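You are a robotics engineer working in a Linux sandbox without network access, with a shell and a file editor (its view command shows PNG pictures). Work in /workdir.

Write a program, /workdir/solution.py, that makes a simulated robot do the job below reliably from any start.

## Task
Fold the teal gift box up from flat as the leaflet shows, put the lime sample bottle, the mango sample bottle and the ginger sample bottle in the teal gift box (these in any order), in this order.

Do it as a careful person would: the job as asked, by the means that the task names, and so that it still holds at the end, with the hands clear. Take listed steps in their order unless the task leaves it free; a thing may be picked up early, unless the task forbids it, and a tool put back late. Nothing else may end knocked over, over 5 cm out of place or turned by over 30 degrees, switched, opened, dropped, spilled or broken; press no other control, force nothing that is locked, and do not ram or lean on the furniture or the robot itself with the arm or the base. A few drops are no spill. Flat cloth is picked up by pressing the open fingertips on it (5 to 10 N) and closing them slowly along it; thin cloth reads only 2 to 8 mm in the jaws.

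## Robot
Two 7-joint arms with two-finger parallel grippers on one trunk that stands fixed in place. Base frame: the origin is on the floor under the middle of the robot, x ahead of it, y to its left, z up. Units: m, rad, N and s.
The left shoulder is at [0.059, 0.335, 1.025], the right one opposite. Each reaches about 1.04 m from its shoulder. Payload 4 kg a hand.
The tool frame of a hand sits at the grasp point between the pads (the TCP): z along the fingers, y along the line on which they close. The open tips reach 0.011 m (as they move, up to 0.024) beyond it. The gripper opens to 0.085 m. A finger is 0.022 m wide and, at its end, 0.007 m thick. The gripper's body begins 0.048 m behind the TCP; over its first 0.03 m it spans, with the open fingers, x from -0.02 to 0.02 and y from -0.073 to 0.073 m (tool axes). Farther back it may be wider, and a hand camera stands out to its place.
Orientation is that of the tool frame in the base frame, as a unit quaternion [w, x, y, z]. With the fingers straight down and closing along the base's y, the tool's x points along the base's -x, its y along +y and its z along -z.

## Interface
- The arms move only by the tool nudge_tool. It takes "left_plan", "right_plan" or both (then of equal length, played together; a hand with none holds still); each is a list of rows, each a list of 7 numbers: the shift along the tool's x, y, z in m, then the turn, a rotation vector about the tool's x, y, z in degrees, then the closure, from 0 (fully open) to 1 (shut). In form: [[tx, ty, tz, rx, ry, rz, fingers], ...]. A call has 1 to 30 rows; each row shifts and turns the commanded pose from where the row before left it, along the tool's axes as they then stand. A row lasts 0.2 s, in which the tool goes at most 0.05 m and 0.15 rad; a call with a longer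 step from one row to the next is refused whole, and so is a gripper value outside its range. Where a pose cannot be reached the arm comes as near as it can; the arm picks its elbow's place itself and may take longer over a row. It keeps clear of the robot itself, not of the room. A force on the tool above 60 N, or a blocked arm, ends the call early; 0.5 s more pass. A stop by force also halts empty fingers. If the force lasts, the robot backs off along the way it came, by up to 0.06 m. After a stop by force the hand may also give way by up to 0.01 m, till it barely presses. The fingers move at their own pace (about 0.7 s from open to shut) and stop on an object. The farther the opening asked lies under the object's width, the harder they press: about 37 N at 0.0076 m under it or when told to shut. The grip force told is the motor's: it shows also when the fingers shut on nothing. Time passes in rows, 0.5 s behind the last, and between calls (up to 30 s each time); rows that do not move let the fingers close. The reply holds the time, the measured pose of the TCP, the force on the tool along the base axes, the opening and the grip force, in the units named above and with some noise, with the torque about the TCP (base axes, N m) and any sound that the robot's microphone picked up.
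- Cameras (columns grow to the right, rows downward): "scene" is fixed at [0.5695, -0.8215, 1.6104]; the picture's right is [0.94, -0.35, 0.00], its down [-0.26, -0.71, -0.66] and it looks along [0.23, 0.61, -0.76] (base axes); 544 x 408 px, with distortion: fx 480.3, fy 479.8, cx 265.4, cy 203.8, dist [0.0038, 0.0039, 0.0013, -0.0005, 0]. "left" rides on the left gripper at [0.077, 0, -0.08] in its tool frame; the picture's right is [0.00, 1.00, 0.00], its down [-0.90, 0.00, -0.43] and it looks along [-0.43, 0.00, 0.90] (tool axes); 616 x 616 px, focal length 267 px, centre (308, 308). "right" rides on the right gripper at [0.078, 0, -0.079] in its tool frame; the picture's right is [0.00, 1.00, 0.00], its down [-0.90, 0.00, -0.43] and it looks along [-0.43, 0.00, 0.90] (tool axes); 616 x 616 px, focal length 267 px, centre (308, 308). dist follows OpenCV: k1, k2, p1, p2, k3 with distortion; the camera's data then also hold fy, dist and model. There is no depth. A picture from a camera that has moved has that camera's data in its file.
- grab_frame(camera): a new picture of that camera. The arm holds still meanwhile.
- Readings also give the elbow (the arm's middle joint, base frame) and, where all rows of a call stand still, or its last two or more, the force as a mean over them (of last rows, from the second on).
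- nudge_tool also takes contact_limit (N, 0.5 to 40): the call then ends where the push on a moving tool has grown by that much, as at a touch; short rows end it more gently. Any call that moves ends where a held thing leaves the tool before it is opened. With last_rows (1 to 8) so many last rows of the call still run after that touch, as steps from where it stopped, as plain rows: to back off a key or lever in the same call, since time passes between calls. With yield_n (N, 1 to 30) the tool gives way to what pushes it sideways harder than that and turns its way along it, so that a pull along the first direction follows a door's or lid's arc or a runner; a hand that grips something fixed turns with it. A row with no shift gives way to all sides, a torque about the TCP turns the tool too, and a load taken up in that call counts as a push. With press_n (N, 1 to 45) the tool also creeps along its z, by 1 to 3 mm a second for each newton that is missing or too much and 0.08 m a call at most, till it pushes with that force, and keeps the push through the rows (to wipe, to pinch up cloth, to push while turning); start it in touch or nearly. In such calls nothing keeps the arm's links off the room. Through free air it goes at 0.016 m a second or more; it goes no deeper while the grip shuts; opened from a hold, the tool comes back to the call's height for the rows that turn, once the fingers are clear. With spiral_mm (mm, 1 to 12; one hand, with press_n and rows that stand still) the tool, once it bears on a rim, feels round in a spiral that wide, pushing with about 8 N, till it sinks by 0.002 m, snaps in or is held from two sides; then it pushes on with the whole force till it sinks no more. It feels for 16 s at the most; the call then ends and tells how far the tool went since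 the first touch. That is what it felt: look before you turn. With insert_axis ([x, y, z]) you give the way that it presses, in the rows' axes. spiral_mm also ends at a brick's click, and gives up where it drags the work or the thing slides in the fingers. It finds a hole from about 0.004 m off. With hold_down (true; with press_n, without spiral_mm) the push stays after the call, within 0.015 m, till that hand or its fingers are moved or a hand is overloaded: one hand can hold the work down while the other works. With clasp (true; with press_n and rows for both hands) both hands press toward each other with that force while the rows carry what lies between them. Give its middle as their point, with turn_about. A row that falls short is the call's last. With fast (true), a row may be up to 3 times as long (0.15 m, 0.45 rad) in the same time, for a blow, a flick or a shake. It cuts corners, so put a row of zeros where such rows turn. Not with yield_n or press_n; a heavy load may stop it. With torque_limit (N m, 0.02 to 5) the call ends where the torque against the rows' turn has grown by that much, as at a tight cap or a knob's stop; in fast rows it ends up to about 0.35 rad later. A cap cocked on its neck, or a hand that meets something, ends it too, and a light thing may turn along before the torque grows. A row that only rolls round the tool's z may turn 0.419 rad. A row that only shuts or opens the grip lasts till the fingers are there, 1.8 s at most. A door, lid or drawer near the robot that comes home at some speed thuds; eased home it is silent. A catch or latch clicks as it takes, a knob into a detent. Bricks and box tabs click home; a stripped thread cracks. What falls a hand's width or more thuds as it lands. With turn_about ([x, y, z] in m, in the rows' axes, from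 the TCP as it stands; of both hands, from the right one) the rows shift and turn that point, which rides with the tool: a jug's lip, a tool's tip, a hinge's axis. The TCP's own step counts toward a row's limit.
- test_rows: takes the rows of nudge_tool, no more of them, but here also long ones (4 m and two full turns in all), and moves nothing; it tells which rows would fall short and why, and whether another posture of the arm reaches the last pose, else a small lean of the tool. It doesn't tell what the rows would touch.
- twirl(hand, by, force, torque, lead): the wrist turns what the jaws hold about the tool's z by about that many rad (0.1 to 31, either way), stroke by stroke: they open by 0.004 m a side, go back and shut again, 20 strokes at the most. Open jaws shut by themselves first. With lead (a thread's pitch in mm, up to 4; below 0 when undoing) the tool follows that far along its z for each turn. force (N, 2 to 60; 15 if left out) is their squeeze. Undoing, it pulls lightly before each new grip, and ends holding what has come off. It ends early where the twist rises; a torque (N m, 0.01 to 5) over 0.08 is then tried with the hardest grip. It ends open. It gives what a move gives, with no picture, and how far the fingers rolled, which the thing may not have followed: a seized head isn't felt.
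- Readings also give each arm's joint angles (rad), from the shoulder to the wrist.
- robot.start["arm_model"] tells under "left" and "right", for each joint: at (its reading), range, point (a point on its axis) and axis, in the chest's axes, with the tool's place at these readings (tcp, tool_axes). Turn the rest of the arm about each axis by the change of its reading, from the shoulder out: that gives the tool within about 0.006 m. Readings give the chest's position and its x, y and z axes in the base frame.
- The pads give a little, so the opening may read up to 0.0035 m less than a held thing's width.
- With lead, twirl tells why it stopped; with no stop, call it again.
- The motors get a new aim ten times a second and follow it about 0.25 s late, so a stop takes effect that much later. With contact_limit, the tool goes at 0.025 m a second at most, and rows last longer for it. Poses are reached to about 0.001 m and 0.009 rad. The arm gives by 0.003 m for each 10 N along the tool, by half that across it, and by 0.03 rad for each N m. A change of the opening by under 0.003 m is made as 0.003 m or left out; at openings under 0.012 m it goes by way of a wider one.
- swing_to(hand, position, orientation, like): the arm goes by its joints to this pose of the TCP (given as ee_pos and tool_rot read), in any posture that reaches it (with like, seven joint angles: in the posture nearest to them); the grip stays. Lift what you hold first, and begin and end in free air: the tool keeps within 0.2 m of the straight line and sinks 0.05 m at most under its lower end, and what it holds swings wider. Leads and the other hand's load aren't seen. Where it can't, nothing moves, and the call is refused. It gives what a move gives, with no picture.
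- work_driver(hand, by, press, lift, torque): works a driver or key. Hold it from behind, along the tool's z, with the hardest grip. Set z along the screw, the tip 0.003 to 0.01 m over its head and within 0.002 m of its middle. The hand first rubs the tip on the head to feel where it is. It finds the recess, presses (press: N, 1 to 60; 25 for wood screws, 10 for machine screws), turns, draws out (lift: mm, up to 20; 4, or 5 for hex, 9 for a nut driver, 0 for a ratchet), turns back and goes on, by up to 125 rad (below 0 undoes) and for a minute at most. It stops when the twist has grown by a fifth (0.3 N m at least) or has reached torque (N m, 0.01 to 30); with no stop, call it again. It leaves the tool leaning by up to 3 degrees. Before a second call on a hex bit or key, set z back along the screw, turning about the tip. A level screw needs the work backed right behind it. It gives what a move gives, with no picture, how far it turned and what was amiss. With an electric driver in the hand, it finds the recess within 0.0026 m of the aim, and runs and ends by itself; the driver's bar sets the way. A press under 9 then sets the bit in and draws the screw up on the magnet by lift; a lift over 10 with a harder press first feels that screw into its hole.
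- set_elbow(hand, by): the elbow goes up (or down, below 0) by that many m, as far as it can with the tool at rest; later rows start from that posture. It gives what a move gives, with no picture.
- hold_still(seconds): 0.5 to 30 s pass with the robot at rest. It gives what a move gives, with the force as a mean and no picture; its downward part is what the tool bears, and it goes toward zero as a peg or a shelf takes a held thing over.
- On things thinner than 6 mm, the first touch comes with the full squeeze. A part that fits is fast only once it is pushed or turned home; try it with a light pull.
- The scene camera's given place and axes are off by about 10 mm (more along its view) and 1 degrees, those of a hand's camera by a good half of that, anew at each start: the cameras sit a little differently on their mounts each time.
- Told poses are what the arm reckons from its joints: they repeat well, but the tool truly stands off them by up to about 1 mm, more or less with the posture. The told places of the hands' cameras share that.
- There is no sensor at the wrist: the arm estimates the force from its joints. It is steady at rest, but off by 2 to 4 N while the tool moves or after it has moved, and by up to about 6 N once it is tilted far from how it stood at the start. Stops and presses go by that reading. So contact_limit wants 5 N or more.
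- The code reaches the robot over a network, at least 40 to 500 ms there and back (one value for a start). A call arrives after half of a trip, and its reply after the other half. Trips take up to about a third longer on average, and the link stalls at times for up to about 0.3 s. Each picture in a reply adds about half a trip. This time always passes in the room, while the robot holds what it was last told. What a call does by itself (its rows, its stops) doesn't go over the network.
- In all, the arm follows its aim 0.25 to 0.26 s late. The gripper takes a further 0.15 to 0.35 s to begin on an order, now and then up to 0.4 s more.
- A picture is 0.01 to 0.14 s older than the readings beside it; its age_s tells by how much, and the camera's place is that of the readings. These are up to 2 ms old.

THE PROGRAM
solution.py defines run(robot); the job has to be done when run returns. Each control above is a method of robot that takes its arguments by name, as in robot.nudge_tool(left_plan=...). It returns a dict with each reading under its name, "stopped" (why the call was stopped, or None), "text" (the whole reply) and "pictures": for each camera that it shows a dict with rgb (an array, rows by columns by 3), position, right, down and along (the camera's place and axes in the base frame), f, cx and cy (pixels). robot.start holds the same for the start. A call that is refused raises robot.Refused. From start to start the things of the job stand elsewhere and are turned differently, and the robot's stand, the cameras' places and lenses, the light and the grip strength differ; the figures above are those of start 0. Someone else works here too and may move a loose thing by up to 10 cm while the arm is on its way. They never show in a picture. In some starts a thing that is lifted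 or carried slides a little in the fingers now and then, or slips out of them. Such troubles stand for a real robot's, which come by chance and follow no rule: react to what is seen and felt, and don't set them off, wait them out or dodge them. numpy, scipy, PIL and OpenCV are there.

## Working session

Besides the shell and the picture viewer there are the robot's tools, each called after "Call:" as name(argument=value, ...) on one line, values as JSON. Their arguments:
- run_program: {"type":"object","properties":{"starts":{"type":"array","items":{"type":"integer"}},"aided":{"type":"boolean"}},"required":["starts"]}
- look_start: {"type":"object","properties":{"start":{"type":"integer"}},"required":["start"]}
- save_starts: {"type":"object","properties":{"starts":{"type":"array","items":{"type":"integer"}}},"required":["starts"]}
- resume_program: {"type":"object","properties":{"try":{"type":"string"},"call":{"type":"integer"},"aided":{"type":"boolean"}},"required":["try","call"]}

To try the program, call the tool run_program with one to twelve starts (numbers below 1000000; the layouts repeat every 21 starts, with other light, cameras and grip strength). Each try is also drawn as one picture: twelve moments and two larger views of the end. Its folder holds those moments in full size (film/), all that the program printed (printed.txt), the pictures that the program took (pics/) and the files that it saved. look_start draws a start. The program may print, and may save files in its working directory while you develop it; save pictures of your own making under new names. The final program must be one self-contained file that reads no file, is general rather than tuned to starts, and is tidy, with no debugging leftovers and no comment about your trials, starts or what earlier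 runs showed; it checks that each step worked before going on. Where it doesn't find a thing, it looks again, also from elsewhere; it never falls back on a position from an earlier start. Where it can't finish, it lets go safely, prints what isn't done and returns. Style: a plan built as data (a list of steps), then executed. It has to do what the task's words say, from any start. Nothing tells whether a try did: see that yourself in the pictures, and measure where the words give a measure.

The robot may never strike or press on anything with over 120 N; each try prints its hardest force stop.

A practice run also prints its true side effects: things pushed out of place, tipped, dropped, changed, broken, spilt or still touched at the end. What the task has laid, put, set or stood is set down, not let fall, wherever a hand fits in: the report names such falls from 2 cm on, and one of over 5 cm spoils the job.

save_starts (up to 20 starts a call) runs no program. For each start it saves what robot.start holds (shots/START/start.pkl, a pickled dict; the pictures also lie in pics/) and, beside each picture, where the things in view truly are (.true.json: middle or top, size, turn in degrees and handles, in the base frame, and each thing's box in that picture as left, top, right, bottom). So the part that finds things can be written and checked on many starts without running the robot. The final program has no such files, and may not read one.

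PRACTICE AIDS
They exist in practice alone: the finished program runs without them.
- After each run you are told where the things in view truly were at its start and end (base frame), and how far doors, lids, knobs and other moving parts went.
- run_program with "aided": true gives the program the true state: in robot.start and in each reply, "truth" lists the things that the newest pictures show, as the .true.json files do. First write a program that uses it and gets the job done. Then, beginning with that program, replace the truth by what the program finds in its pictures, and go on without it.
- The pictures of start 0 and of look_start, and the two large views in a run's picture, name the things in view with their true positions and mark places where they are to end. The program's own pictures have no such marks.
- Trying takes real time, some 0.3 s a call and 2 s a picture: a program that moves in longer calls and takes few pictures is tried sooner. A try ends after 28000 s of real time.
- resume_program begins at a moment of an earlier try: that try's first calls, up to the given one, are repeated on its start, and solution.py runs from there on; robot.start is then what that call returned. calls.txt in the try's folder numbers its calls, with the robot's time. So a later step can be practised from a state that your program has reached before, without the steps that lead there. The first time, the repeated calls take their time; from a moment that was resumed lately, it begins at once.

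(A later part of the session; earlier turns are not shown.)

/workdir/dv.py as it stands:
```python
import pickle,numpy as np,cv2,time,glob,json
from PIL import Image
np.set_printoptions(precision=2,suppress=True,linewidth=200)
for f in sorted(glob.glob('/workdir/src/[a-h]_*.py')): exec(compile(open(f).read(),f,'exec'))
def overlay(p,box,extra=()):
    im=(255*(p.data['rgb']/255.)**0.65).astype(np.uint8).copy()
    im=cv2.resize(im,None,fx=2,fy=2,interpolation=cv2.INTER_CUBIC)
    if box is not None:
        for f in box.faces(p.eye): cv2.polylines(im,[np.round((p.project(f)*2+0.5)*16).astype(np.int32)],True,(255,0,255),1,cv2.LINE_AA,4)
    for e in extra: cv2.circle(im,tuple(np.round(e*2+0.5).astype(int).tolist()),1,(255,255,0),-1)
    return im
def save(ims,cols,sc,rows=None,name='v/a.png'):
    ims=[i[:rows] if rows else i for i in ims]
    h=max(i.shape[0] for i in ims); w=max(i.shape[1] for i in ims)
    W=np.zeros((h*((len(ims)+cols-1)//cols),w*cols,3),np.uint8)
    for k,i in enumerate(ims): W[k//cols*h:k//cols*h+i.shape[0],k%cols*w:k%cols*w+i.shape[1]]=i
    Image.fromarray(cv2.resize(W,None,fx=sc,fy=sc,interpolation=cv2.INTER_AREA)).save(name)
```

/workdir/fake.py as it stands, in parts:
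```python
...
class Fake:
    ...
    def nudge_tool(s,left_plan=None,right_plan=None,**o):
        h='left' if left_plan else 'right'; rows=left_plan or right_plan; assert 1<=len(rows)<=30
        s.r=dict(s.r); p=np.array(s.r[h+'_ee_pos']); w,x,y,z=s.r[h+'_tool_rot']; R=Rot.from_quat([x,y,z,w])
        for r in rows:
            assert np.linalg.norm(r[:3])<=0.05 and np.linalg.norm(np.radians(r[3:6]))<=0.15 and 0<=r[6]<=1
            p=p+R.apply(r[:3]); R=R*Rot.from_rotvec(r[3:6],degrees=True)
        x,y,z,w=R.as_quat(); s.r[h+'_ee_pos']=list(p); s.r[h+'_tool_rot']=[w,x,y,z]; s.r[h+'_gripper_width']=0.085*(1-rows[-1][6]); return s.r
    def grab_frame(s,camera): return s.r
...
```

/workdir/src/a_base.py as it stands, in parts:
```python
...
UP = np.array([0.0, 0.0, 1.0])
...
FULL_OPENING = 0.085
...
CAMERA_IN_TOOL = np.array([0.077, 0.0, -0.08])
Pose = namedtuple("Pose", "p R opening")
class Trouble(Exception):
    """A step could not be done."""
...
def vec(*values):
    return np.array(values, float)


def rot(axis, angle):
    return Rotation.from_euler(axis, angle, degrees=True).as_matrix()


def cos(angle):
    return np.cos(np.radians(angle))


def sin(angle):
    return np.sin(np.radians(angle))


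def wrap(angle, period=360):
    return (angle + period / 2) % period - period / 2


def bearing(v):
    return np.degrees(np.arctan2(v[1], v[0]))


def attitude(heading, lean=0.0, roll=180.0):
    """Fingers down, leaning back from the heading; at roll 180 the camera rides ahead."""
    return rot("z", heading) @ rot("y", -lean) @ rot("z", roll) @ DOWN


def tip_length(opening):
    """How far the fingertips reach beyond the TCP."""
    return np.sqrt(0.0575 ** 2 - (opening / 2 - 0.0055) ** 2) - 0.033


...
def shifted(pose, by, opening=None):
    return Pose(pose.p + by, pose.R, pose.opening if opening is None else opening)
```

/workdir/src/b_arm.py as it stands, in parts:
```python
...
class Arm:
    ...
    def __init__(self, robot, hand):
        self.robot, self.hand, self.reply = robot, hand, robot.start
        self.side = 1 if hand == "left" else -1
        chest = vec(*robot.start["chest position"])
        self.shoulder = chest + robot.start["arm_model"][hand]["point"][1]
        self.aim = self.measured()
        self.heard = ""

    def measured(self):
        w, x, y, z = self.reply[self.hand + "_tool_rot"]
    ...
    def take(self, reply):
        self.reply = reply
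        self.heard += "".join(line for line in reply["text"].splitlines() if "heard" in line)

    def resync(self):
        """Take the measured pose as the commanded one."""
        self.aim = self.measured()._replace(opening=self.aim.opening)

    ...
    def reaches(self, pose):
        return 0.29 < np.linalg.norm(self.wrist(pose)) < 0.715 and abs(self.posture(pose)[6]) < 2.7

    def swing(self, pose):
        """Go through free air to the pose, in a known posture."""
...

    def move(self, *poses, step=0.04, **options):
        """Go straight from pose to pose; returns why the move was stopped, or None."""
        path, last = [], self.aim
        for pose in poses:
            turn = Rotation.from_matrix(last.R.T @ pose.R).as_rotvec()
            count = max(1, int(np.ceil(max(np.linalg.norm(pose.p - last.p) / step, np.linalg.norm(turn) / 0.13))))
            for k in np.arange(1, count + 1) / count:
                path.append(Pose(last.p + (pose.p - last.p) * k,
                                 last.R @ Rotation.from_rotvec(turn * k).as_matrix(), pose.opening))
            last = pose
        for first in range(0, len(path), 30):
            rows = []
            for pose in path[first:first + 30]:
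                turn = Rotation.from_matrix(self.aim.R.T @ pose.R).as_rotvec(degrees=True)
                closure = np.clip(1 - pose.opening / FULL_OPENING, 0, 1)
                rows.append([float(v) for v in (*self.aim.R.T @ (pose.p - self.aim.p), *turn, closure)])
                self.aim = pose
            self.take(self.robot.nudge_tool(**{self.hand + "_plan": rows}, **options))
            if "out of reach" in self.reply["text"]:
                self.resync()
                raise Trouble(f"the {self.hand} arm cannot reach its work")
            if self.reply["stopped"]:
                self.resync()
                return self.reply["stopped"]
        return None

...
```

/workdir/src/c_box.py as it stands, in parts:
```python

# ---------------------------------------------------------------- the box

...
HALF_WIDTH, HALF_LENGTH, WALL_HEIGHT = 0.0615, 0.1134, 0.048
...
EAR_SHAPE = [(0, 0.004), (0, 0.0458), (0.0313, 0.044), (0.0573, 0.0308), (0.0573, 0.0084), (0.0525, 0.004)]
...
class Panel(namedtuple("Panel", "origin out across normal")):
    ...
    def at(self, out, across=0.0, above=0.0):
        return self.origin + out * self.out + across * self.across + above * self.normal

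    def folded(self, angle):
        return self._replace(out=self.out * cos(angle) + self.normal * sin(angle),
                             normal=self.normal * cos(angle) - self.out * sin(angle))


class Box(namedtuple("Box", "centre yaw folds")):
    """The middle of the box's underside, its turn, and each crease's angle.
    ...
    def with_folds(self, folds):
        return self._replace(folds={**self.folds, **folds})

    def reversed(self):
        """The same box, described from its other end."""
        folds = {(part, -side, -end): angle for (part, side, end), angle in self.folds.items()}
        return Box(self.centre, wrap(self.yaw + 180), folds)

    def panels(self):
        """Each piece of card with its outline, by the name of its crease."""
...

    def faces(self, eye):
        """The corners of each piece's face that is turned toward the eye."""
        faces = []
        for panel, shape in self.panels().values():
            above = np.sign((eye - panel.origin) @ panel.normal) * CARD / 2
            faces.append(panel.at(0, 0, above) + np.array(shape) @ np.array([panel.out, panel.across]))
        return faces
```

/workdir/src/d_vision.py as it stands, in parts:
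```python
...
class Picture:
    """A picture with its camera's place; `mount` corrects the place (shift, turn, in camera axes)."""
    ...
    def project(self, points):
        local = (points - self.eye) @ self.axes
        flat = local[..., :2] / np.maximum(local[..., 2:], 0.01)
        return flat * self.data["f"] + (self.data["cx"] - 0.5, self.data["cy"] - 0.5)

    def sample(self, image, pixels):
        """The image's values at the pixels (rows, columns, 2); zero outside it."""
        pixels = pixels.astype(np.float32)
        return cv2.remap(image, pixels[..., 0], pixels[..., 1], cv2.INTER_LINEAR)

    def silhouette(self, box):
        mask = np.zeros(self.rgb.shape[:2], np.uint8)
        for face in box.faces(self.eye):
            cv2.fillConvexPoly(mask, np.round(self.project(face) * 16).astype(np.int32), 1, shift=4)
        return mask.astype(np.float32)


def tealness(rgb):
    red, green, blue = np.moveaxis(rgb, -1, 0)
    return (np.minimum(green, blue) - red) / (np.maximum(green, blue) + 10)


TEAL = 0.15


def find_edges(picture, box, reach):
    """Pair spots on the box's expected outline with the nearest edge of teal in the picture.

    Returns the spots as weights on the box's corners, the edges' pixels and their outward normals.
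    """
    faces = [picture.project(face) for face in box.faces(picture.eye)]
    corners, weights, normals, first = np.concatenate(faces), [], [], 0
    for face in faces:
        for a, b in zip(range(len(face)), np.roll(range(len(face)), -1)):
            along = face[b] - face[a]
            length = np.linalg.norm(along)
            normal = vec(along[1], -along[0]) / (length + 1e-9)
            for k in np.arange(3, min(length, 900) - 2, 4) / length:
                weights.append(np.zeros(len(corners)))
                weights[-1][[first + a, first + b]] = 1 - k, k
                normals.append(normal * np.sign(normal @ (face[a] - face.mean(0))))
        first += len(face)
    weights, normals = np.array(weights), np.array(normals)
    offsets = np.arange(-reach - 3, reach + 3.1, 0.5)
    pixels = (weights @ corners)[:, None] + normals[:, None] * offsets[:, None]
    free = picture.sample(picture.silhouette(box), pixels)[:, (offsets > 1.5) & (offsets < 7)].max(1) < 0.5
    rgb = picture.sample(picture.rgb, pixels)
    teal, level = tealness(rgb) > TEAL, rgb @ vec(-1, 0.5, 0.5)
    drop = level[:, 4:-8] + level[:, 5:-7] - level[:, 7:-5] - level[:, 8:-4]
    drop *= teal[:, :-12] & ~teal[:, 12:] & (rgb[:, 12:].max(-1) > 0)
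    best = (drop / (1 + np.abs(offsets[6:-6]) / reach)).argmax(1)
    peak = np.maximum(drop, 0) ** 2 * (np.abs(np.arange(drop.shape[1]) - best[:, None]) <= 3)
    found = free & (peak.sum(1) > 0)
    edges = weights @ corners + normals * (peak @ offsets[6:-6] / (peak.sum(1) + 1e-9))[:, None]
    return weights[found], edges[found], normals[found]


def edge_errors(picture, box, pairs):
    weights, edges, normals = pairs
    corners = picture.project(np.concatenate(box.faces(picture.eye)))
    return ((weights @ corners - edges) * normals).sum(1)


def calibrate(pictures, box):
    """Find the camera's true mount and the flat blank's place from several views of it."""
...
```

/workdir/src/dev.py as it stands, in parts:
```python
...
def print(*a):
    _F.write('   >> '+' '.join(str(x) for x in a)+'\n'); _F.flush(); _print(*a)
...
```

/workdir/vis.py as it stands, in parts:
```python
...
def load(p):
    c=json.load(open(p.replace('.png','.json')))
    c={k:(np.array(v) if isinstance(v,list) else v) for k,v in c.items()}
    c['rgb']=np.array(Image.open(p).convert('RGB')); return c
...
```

```bash
cd /workdir && cat runs/*/log.txt | sed -E 's/q\[[^]]*\]//' | grep -oiE "(stopped|heard|held|blocked|note|short|reach)[^|]*" | sed -E 's/[0-9.]+/N/g' | cut -c1-230 | sort | uniq -c | sort -rn | head -20; grep -n "left the tool" runs/019_start0/log.txt runs/018_start0/log.txt | cut -c1-250 | head; python3 -c "
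import pickle
s=pickle.load(open('shots/0/start.pkl','rb')); print([k for k in s]); print(s['arm_model']['left']['range'],s['arm_model']['right']['range'])"
```

```text
      5 stopped in row N (right hand): touch 
      5 stopped in row N (left hand): touch 
      4 reach, approached as far as the arm can: row N (row N: joint N, N at its end (N is at the shoulder); short by N m and N rad) 
      3 reach, approached as far as the arm can: row N (row N: joint N at its end (N is at the shoulder); short by N m and N rad) 
      2 stopped in row N (left hand): the held thing left the tool; the commanded pose is now the measured one 
      2 heard: click, click 
      1 stopped in row N (right hand): the force on the tool passed its limit at N N (the readings are from after the stop); the commanded pose is now the measured one 
runs/018_start0/log.txt:24:[24] 259.9 tuck: L e(1.4,-1.3,2.2;0.7) F[3.2, 1.5, -1.1] w20.5 q[0.7 1.1 0.1 1.0 -0.1 1.0 -1.2] stopped in row 6 (left hand): the held thing left the tool; the commanded pose is now the measured one | (612,-166,723 y30 t0) 
['stopped', 'text', 'time_s', 'left_ee_pos', 'left_tool_rot', 'left_force', 'left_torque', 'left_gripper_width', 'left_grip_force', 'left_joint angles', 'left_elbow', 'right_ee_pos', 'right_tool_rot', 'right_force', 'right_torque', 'right_gripper_width', 'right_grip_force', 'right_joint angles', 'right_elbow', 'chest position', 'chest axes', 'pictures', 'arm_model']
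[[-3.05433, 3.05433], [-2.19911, 2.19911], [-3.05433, 3.05433], [0.03491, 2.53073], [-3.05433, 3.05433], [-2.04204, 2.04204], [-3.05433, 3.05433]] [[-3.05433, 3.05433], [-2.19911, 2.19911], [-3.05433, 3.05433], [0.03491, 2.53073], [-3.05433, 3.05433], [-2.04204, 2.04204], [-3.05433, 3.05433]]
```

```bash
cd /workdir && python3 - <<'E'
s=open('src/b_arm.py').read()
a=s.index('    def move(self'); 
s=s[:a]+'''    def path(self, poses, step):
        path, last = [], self.aim
        for pose in poses:
            turn = Rotation.from_matrix(last.R.T @ pose.R).as_rotvec()
            count = max(1, int(np.ceil(max(np.linalg.norm(pose.p - last.p) / step, np.linalg.norm(turn) / 0.13))))
            for k in np.arange(1, count + 1) / count:
                path.append(Pose(last.p + (pose.p - last.p) * k,
                                 last.R @ Rotation.from_rotvec(turn * k).as_matrix(), pose.opening))
            last = pose
        return path

    def attempt(self, *poses, step=0.04, **options):
        """Go straight from pose to pose; returns why the move was stopped, or None."""
        path = self.path(poses, step)
        for first in range(0, len(path), 30):
            rows = []
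            for pose in path[first:first + 30]:
                turn = Rotation.from_matrix(self.aim.R.T @ pose.R).as_rotvec(degrees=True)
                closure = np.clip(1 - pose.opening / FULL_OPENING, 0, 1)
                rows.append([float(v) for v in (*self.aim.R.T @ (pose.p - self.aim.p), *turn, closure)])
                self.aim = pose
            self.take(self.robot.nudge_tool(**{self.hand + "_plan": rows}, **options))
            stopped = self.reply["stopped"] or ("out of reach" if "out of reach" in self.reply["text"] else None)
            if stopped:
                self.resync()
                return stopped
        return None

    def move(self, *poses, **options):
        stopped = self.attempt(*poses, **options)
        if stopped:
            raise Trouble(f"the {self.hand} arm was stopped: {stopped}")

    def trace(self, *poses, step=0.04):
        """A move that goes on when card merely slides out from between the fingers."""
        path = self.path(poses, step)
        while path:
            stopped = self.attempt(*path)
            if not stopped:
                return
            if "left the tool" not in stopped:
                raise Trouble(f"the {self.hand} arm was stopped: {stopped}")
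            path = path[1 + int(np.argmin([np.linalg.norm(pose.p - self.aim.p) for pose in path])):]

    def grip(self, opening):
        self.attempt(self.aim._replace(opening=opening))

    def rise(self, by):
        """Go straight up; this also ends a press."""
        self.resync()
        self.attempt(shifted(self.aim, UP * 0.015), shifted(self.aim, UP * by), step=0.025)
        self.resync()

    def park(self):
        pose = Pose(self.shoulder + vec(0.38, -0.02 * self.side, -0.03), attitude(0), self.aim.opening)
        if np.linalg.norm(pose.p - self.aim.p) > 0.01:
            self.swing(pose)

    def view(self, target, distance, lean=0, roll=180, heading=None):
        """A picture of the target, clear of the fingers; leans further where the reach needs it."""
        toward = bearing(target - self.shoulder)
        for R in [attitude(toward if heading is None else heading, lean, roll)] + [
                attitude(toward, lean + more, roll) for more in (10, 20, 30, 40)]:
            pose = Pose(target - R @ (distance * vec(-sin(7), 0, cos(7)) + CAMERA_IN_TOOL), R, self.aim.opening)
            if self.reaches(pose):
                self.swing(pose)
                return self.picture()
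        raise Trouble(f"the {self.hand} arm cannot get a view of its work")

    def picture(self):
        return Picture(self.robot.grab_frame(camera=self.hand)["pictures"][self.hand], self.mount)
'''
s=s.replace('''        self.heard = ""

''','''        self.mount = np.zeros(6)
        self.heard = ""

''',1)
open('src/b_arm.py','w').write(s)

s=open('src/c_box.py').read()
s=s.replace("---- the box","---- the things")
s=s.replace('''    def reversed(self):
        """The same box, described from its other end."""
        folds = {(part, -side, -end): angle for (part, side, end), angle in self.folds.items()}
        return Box(self.centre, wrap(self.yaw + 180), folds)

''','')
s=s.replace('''    def faces(self, eye):''','''    def panel(self, name):
        return self.panels()[name][0]

    def faces(self, eye):''')
s+='''
    def posts(self):
        """The finished box's walls as upright posts: rows of x, y, radius and top."""
        spots = [(side * HALF_WIDTH, y) for side in (-1, 1) for y in np.linspace(-0.11, 0.11, 31)]
        spots += [(x, end * 0.108) for end in (-1, 1) for x in np.linspace(-0.06, 0.06, 17)]
        return [vec(*(self.centre + x * self.X + y * self.Y)[:2], 0.004, self.centre[2] + 0.052) for x, y in spots]

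    def contains(self, bottle):
        offset = bottle.centre - self.centre
        return abs(offset @ self.X) < 0.045 and abs(offset @ self.Y) < 0.09


BOTTLE_RADIUS, BOTTLE_MIDDLE, BOTTLE_HEIGHT = 0.02, 0.044, 0.091
BOTTLE_PROFILE = [(0.002, 0.02), (0.058, 0.02), (BOTTLE_HEIGHT, 0.012)]


class Bottle(namedtuple("Bottle", "centre yaw tilt")):
    """A bottle's middle; its cap is tilted from upright toward the yaw."""

    @property
    def axes(self):
        return rot("z", self.yaw) @ rot("y", self.tilt)

    def faces(self, eye):
        around = np.arange(0, 360, 20)
        rings = [np.stack([radius * cos(around), radius * sin(around), 0 * around + height - BOTTLE_MIDDLE], 1)
                 for height, radius in BOTTLE_PROFILE]
        return [self.centre + np.concatenate(rings) @ self.axes.T]

    def posts(self):
        spots = [(self.centre + self.axes[:, 2] * along, radius)
                 for along, radius in ((-0.03, 0.02), (0.004, 0.02), (0.034, 0.013))]
        return [vec(*spot[:2], radius, spot[2] + radius) for spot, radius in spots]


def clearance(points, posts):
    """The least gap between the points and the posts."""
    if not posts:
        return np.inf
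    posts = np.array(posts)
    beside = np.linalg.norm(points[:, None, :2] - posts[:, :2], axis=2) - posts[:, 2]
    above = points[:, None, 2] - posts[:, 3]
    return np.where(above > 0, np.hypot(np.maximum(beside, 0), above), beside).min()


def hand_points(pose):
    """Points on the outside of the fingers, the knuckles and the gripper's body."""
    tip, finger, knuckle = tip_length(pose.opening), pose.opening / 2 + 0.0115, pose.opening * 0.53 + 0.028
    sections = [(0.011, finger, tip), (0.011, finger, tip - 0.025), (0.016, knuckle, tip - 0.046),
                (0.02, knuckle, tip - 0.066), (0.02, 0.06, -0.08), (0.053, 0.045, -0.08), (0.053, 0.045, -0.12)]
    local = [(i * x, j * y, z) for x, y, z in sections for i in (-1, 0, 1) for j in (-1, -0.5, 0, 0.5, 1)]
    return pose.p + np.array(local) @ pose.R.T
'''
open('src/c_box.py','w').write(s)

s=open('src/d_vision.py').read()
s=s.replace('''    def silhouette(self, box):
        mask = np.zeros(self.rgb.shape[:2], np.uint8)
        for face in box.faces(self.eye):
            cv2.fillConvexPoly(mask, np.round(self.project(face) * 16).astype(np.int32), 1, shift=4)
        return mask.astype(np.float32)
''','''    def on_level(self, pixels, z):
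        """Where the pixels' rays meet the height z."""
        flat = (pixels - (self.data["cx"] - 0.5, self.data["cy"] - 0.5)) / self.data["f"]
        rays = np.concatenate([flat, np.ones_like(flat[..., :1])], -1) @ self.axes.T
        return self.eye + rays * (z - self.eye[2]) / np.minimum(rays[..., 2:], -0.05)

    def fill(self, groups):
        """A mask of each pixel group's convex hull."""
        mask = np.zeros(self.rgb.shape[:2], np.uint8)
        for pixels in groups:
            cv2.fillConvexPoly(mask, cv2.convexHull(np.round(pixels * 16).astype(np.int32)), 1, shift=4)
        return mask

    def hull(self, thing):
        return self.fill([self.project(np.concatenate(thing.faces(self.eye)))])

    def blobs(self, mask):
        """The hulls of the mask's patches, largest first."""
        mask = cv2.morphologyEx(mask.astype(np.uint8), cv2.MORPH_OPEN, np.ones((3, 3)))
        mask = cv2.morphologyEx(mask, cv2.MORPH_CLOSE, np.ones((7, 7)))
        outlines = sorted(cv2.findContours(mask, cv2.RETR_EXTERNAL, cv2.CHAIN_APPROX_SIMPLE)[0],
                          key=cv2.contourArea, reverse=True)
        return [self.fill([outline]) for outline in outlines[:5] if cv2.contourArea(outline) > 120]

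    def spread(self, hull, z):
        """The middle, direction and area of a hull laid on the height z."""
        outline = max(cv2.findContours(hull, cv2.RETR_EXTERNAL, cv2.CHAIN_APPROX_SIMPLE)[0], key=len)
        m = cv2.moments(self.on_level(outline[:, 0], z)[:, :2].astype(np.float32) * 1000)
        area = max(m["m00"], 1e-6)
        return (vec(m["m10"] / area / 1000, m["m01"] / area / 1000, z),
                bearing([m["mu20"] - m["mu02"], 2 * m["mu11"]]) / 2, area)
''')
s=s.replace("picture.sample(picture.silhouette(box), pixels)","picture.sample(picture.fill(faces), pixels)")
s=s.replace('''TEAL = 0.15

''','''TEAL = 0.15
BOTTLE_COLOURS = {
    "lime": lambda r, g, b: (g > 1.02 * r + 2) & (b < 0.6 * g),
    "mango": lambda r, g, b: (g > 0.42 * r) & (g < 0.92 * r) & (b < 0.25 * r) & (b < 0.42 * g) & (r > 30),
    "ginger": lambda r, g, b: (g < 0.55 * r - 2) & (b > 0.42 * g),
}


def align(picture, blob, thing, turning=True):
    """Slide and turn the thing's model onto a blob; returns it and how well the two overlap."""
    middle, direction, _ = picture.spread(blob, thing.centre[2])
    thing = thing._replace(centre=middle)
    for _ in range(3):
        hull = picture.hull(thing)
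        if not hull.any():
            return thing, 0.0
        own_middle, own_direction, _ = picture.spread(hull, middle[2])
        thing = thing._replace(centre=thing.centre + middle - own_middle,
                               yaw=thing.yaw + turning * wrap(direction - own_direction, 180))
    hull = picture.hull(thing)
    return thing, (hull & blob).sum() / (hull | blob).sum()


def find_blank(picture):
    """The flat blank's rough place, with its distance judged by its size; None if not in view."""
    for blob in picture.blobs(tealness(picture.rgb) > TEAL):
        box = Box(picture.eye - UP * 0.35, 0.0, {})
        for _ in range(3):
            box, overlap = align(picture, blob, box)
            if overlap:
                areas = [picture.spread(hull, box.centre[2])[2] for hull in (picture.hull(box), blob)]
                box = box._replace(centre=picture.eye + (box.centre - picture.eye) * np.sqrt(areas[0] / areas[1]))
        if overlap > 0.8 and picture.eye[2] - box.centre[2] < 0.7:
            return box
    return None


def find_box(picture, guesses):
    """The box's place and creases, starting from the guess that fits best, and how well it fits."""
    blobs = picture.blobs(tealness(picture.rgb) > TEAL)
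    if not blobs:
        return guesses[0], 0.0
    box, _ = max((align(picture, blobs[0], guess) for guess in guesses), key=lambda fit: fit[1])
    free = [name for name in box.panels() if name != "base"
            and (box.folds.get(name) or name[0] == "ear" and box.folds.get(("wall", name[1], 0)))]
    start = vec(*box.centre[:2] * 1000, box.yaw, *[box.folds.get(name, 0) for name in free])

    def placed(values):
        moved = box._replace(centre=vec(*values[:2] / 1000, box.centre[2]), yaw=values[2])
        return moved.with_folds(dict(zip(free, values[3:])))

    values = start
    for reach in (16, 8, 4):
        pairs = find_edges(picture, placed(values), reach)
        values = least_squares(lambda v: np.append(edge_errors(picture, placed(v), pairs), (v - start)[3:] / 12),
                               values, loss="soft_l1", f_scale=reach / 8, ftol=1e-4, max_nfev=15).x
    box = placed(values)
    hull = picture.hull(box)
    return box, (hull & blobs[0]).sum() / (hull | blobs[0]).sum()


def ear_angle(picture, box, ear):
    """A folded-in ear's angle, from its bare top edge amid the teal; None if there is none."""
    angles = np.arange(40, 136)
    flat = box.with_folds({ear: 0}).panel(ear)
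    along = np.linspace(0.012, 0.055, 20)
    heights = np.interp(along, *zip(*EAR_SHAPE[1:4]))
    lines = np.array([[[flat.folded(angle).at(*spot, beside) for spot in zip(along, heights)]
                       for angle in angles] for beside in (-0.004, 0.0, 0.004)])
    left, middle, right = (tealness(picture.sample(picture.rgb, picture.project(line))) for line in lines)
    depth = np.median(np.minimum(left, right) - middle, axis=1)
    return float(angles[depth.argmax()]) if depth.max() > 0.08 else None


def find_board_edge(picture, box):
    """The point of the board's front edge that is nearest to the flat blank, and the way inward."""
    inward = np.arange(-0.28, -0.05, 0.001)
    lanes = np.linspace(-0.2, 0.2, 41)
    rgb = picture.sample(picture.rgb, picture.project(box.centre + vec(1, 0, 0) * inward[:, None]
                                                      + vec(0, 1, 0) * lanes[:, None, None]))
    warmth = (rgb[..., 0] - rgb[..., 2]) / (rgb[..., 0] + 10)
    rise = (warmth[:, 4:] - warmth[:, :-4]) * (warmth[:, 4:] > 0.2) * (np.abs(warmth[:, :-4]) < 0.18)
    rise *= rgb[:, :-4].min(-1) > 10
    seen = rise.max(1) > 0.12
    if seen.sum() < 15:
        return None
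    found = inward[2:-2][rise.argmax(1)][seen]
    fit = least_squares(lambda v: v[0] + v[1] * lanes[seen] - found, [np.median(found), 0.0],
                        loss="cauchy", f_scale=0.001)
    if (np.abs(fit.fun) < 0.002).sum() < 15:
        return None
    return box.centre + vec(fit.x[0], 0, 0), -np.degrees(np.arctan(fit.x[1]))


def find_bottle(picture, name, level, plausible):
    """The best match for the named bottle, standing or lying on the level, and its overlap."""
    fits = [(None, 0.0)]
    for blob in picture.blobs(BOTTLE_COLOURS[name](*np.moveaxis(picture.rgb, -1, 0))):
        fits.append(align(picture, blob, Bottle(UP * (level + BOTTLE_MIDDLE), 0.0, 0.0), turning=False))
        for yaw in (0, 90, 180, 270):
            bottle, overlap = align(picture, blob, Bottle(UP * (level + BOTTLE_RADIUS), yaw, 90.0))
            fits.append((bottle, overlap - 0.03))
    return max((fit for fit in fits if fit[0] is None or plausible(fit[0])), key=lambda fit: fit[1])

''')
open('src/d_vision.py','w').write(s)
E
cat > t2.py <<'E'
from dv import *
L=pickle.load(open('truth.pkl','rb'))
for s in (3,5,13):
    S=pickle.load(open(f'runs/022_start{s}/shots.pkl','rb'))
    T=S[-1][3]['teal gift box']; C=vec(*T['centre'][:2],0.722)
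    for idx in ((3,4,5,6),(7,8,9)):
        P=[Picture(S[i][2]) for i in idx]
        r=find_blank(P[1]); print(s,'rough',(r.centre-C)*1e3,round(r.yaw,1))
        b,m,e=calibrate(P,r)
        t=time.time(); f,o=find_box(P[-1] if len(P)>3 else P[1],[b]); print('  box',(f.centre-C)*1e3,round(f.yaw,2),round(o,3),round(time.time()-t,2))
        print('  edge',[(e and (round(e[0][0]*1e3,1),round(e[1],1))) for e in (find_board_edge(p,b) for p in P)], (C[0]-0.125)*1e3)
        for k in BOTTLE_COLOURS:
            o=[]
            for p in P:
                bo,ov=find_bottle(p,k,b.centre[2],lambda x:0.55<x.centre[0]<0.91)
                if bo: o.append(f"{((bo.centre-L[s][k+' sample bottle']['centre'])[:2]*1e3).round()} t{bo.tilt:.0f} {ov:.2f}")
            print('  ',k,o)
E
python3 t2.py
```

```text
3 rough [-1.52 -2.74 -0.16] -0.3
  box [-1.09 -0.48  0.47] -0.21 0.988 0.07
  edge [(np.float64(552.7), np.float64(-0.1)), (np.float64(552.3), np.float64(-0.2)), (np.float64(552.0), np.float64(-0.1)), (np.float64(552.7), np.float64(-0.2))] 553.0
   lime ['[ 0. -0.] t0 0.85', '[ 2. -3.] t0 0.57']
   mango ['[-2. -5.] t0 0.89', '[ -8. -12.] t0 0.69', '[12. 14.] t90 0.88']
   ginger ['[-1. -1.] t0 0.93', '[29.  2.] t90 0.93', '[-0. -1.] t0 0.88']
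3 rough [-3.04  2.86  7.02] 0.0
  box [-0.44  0.82  0.02] -0.39 0.985 0.06
  edge [(np.float64(552.3), np.float64(-0.5)), (np.float64(552.5), np.float64(-0.3)), (np.float64(552.8), np.float64(-0.4))] 553.0
   lime ['[ 38. 101.] t90 0.18', '[ 0. -3.] t0 0.36']
   mango ['[-3. -4.] t0 0.87', '[-21.   4.] t90 0.41', '[  63. -228.] t90 0.14']
   ginger ['[ 1. -1.] t0 0.86', '[ 34. -11.] t90 0.89', '[ 1. -2.] t0 0.87']
5 rough [ -5.52   5.27 -10.01] -0.6
  box [-0.65  0.41  0.49] -0.03 0.991 0.06
  edge [(np.float64(550.3), np.float64(0.0)), (np.float64(550.3), np.float64(0.0)), (np.float64(549.9), np.float64(0.2)), (np.float64(550.4), np.float64(-0.0))] 550.0
   lime ['[-1. -0.] t0 0.90', '[-1. -1.] t0 0.91', '[0. 0.] t0 0.91']
   mango ['[-4. -6.] t0 0.77', '[10. 11.] t90 0.90', '[18. 20.] t90 0.88', '[ 19. -16.] t90 0.60']
   ginger ['[ 18. -27.] t90 0.92', '[-0. -1.] t0 0.84', '[-1.  1.] t0 0.80']
5 rough [-4.05 -0.57  9.83] -0.4
  box [-0.03  1.18  0.77] -0.22 0.977 0.06
  edge [(np.float64(549.9), np.float64(-0.3)), (np.float64(550.3), np.float64(-0.2)), (np.float64(550.3), np.float64(-0.2))] 550.0
   lime ['[ 0. -0.] t0 0.85', '[ 3. -0.] t0 0.89', '[-19.  18.] t90 0.53']
   mango ['[-2. -1.] t0 0.85', '[-5. -2.] t0 0.87']
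   ginger ['[ 0. -2.] t0 0.88', '[ 10. -29.] t90 0.88', '[-0. -3.] t0 0.79']
13 rough [ 4.84 -0.01 -6.72] 0.4
  box [ 0.4  -0.82 -0.55] 0.72 0.989 0.06
  edge [(np.float64(553.8), np.float64(0.9)), (np.float64(553.4), np.float64(0.6)), (np.float64(553.6), np.float64(0.8)), (np.float64(554.3), np.float64(0.7))] 553.0
   lime ['[ 0. 10.] t90 0.59', '[0. 1.] t0 0.91', '[-1. -7.] t0 0.69']
   mango ['[-3. -7.] t0 0.82', '[ 163. -391.] t90 0.09']
   ginger ['[-1. -0.] t0 0.86', '[ 4. -1.] t0 0.91', '[ 21. -10.] t90 0.76']
13 rough [ 1.2  -6.65 -4.06] 0.4
  box [0.93 1.21 0.95] 0.33 0.987 0.05
  edge [(np.float64(553.7), np.float64(0.3)), (np.float64(553.9), np.float64(0.5)), (np.float64(554.2), np.float64(0.4))] 553.0
   lime ['[3. 2.] t0 0.92', '[22. 20.] t90 0.91']
   mango ['[18. 31.] t90 0.80']
   ginger ['[ 2. -0.] t0 0.88', '[ 4. -2.] t0 0.90', '[ 2. -1.] t0 0.89']
```

```bash
cd /workdir && cat > t2.py <<'E'
from dv import *
L=pickle.load(open('truth.pkl','rb')); ims=[]
for s in (3,5,13):
    S=pickle.load(open(f'runs/022_start{s}/shots.pkl','rb'))
    T=S[-1][3]['teal gift box']; C=vec(*T['centre'][:2],0.722)
    for idx in ((3,4,5,6),(7,8,9)):
        P=[Picture(S[i][2]) for i in idx]
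        b,m,e=calibrate(P,Box(C,0,{}))
        for k in BOTTLE_COLOURS:
            for p in P:
                c=vec(*L[s][k+' sample bottle']['centre'][:2],0.722+0.044)
                u,v=p.project(c).round().astype(int)
                if not(5<u<611 and 5<v<611): continue
                im=(255*(p.data['rgb']/255.)**0.65).astype(np.uint8).copy()
                mk=BOTTLE_COLOURS[k](*np.moveaxis(p.rgb,-1,0)); im[mk]=im[mk]*0.5+vec(0,0,128)
                cv2.drawContours(im,cv2.findContours(p.hull(Bottle(c,0,0)),0,2)[0],-1,(255,255,255))
                im=np.pad(im,((70,70),(70,70),(0,0))); ims.append((k,im[v:v+140,u:u+140]))
ims.sort(key=lambda x:x[0]); save([i for k,i in ims],11,1)
E
python3 t2.py
```

```text
(no output)
```

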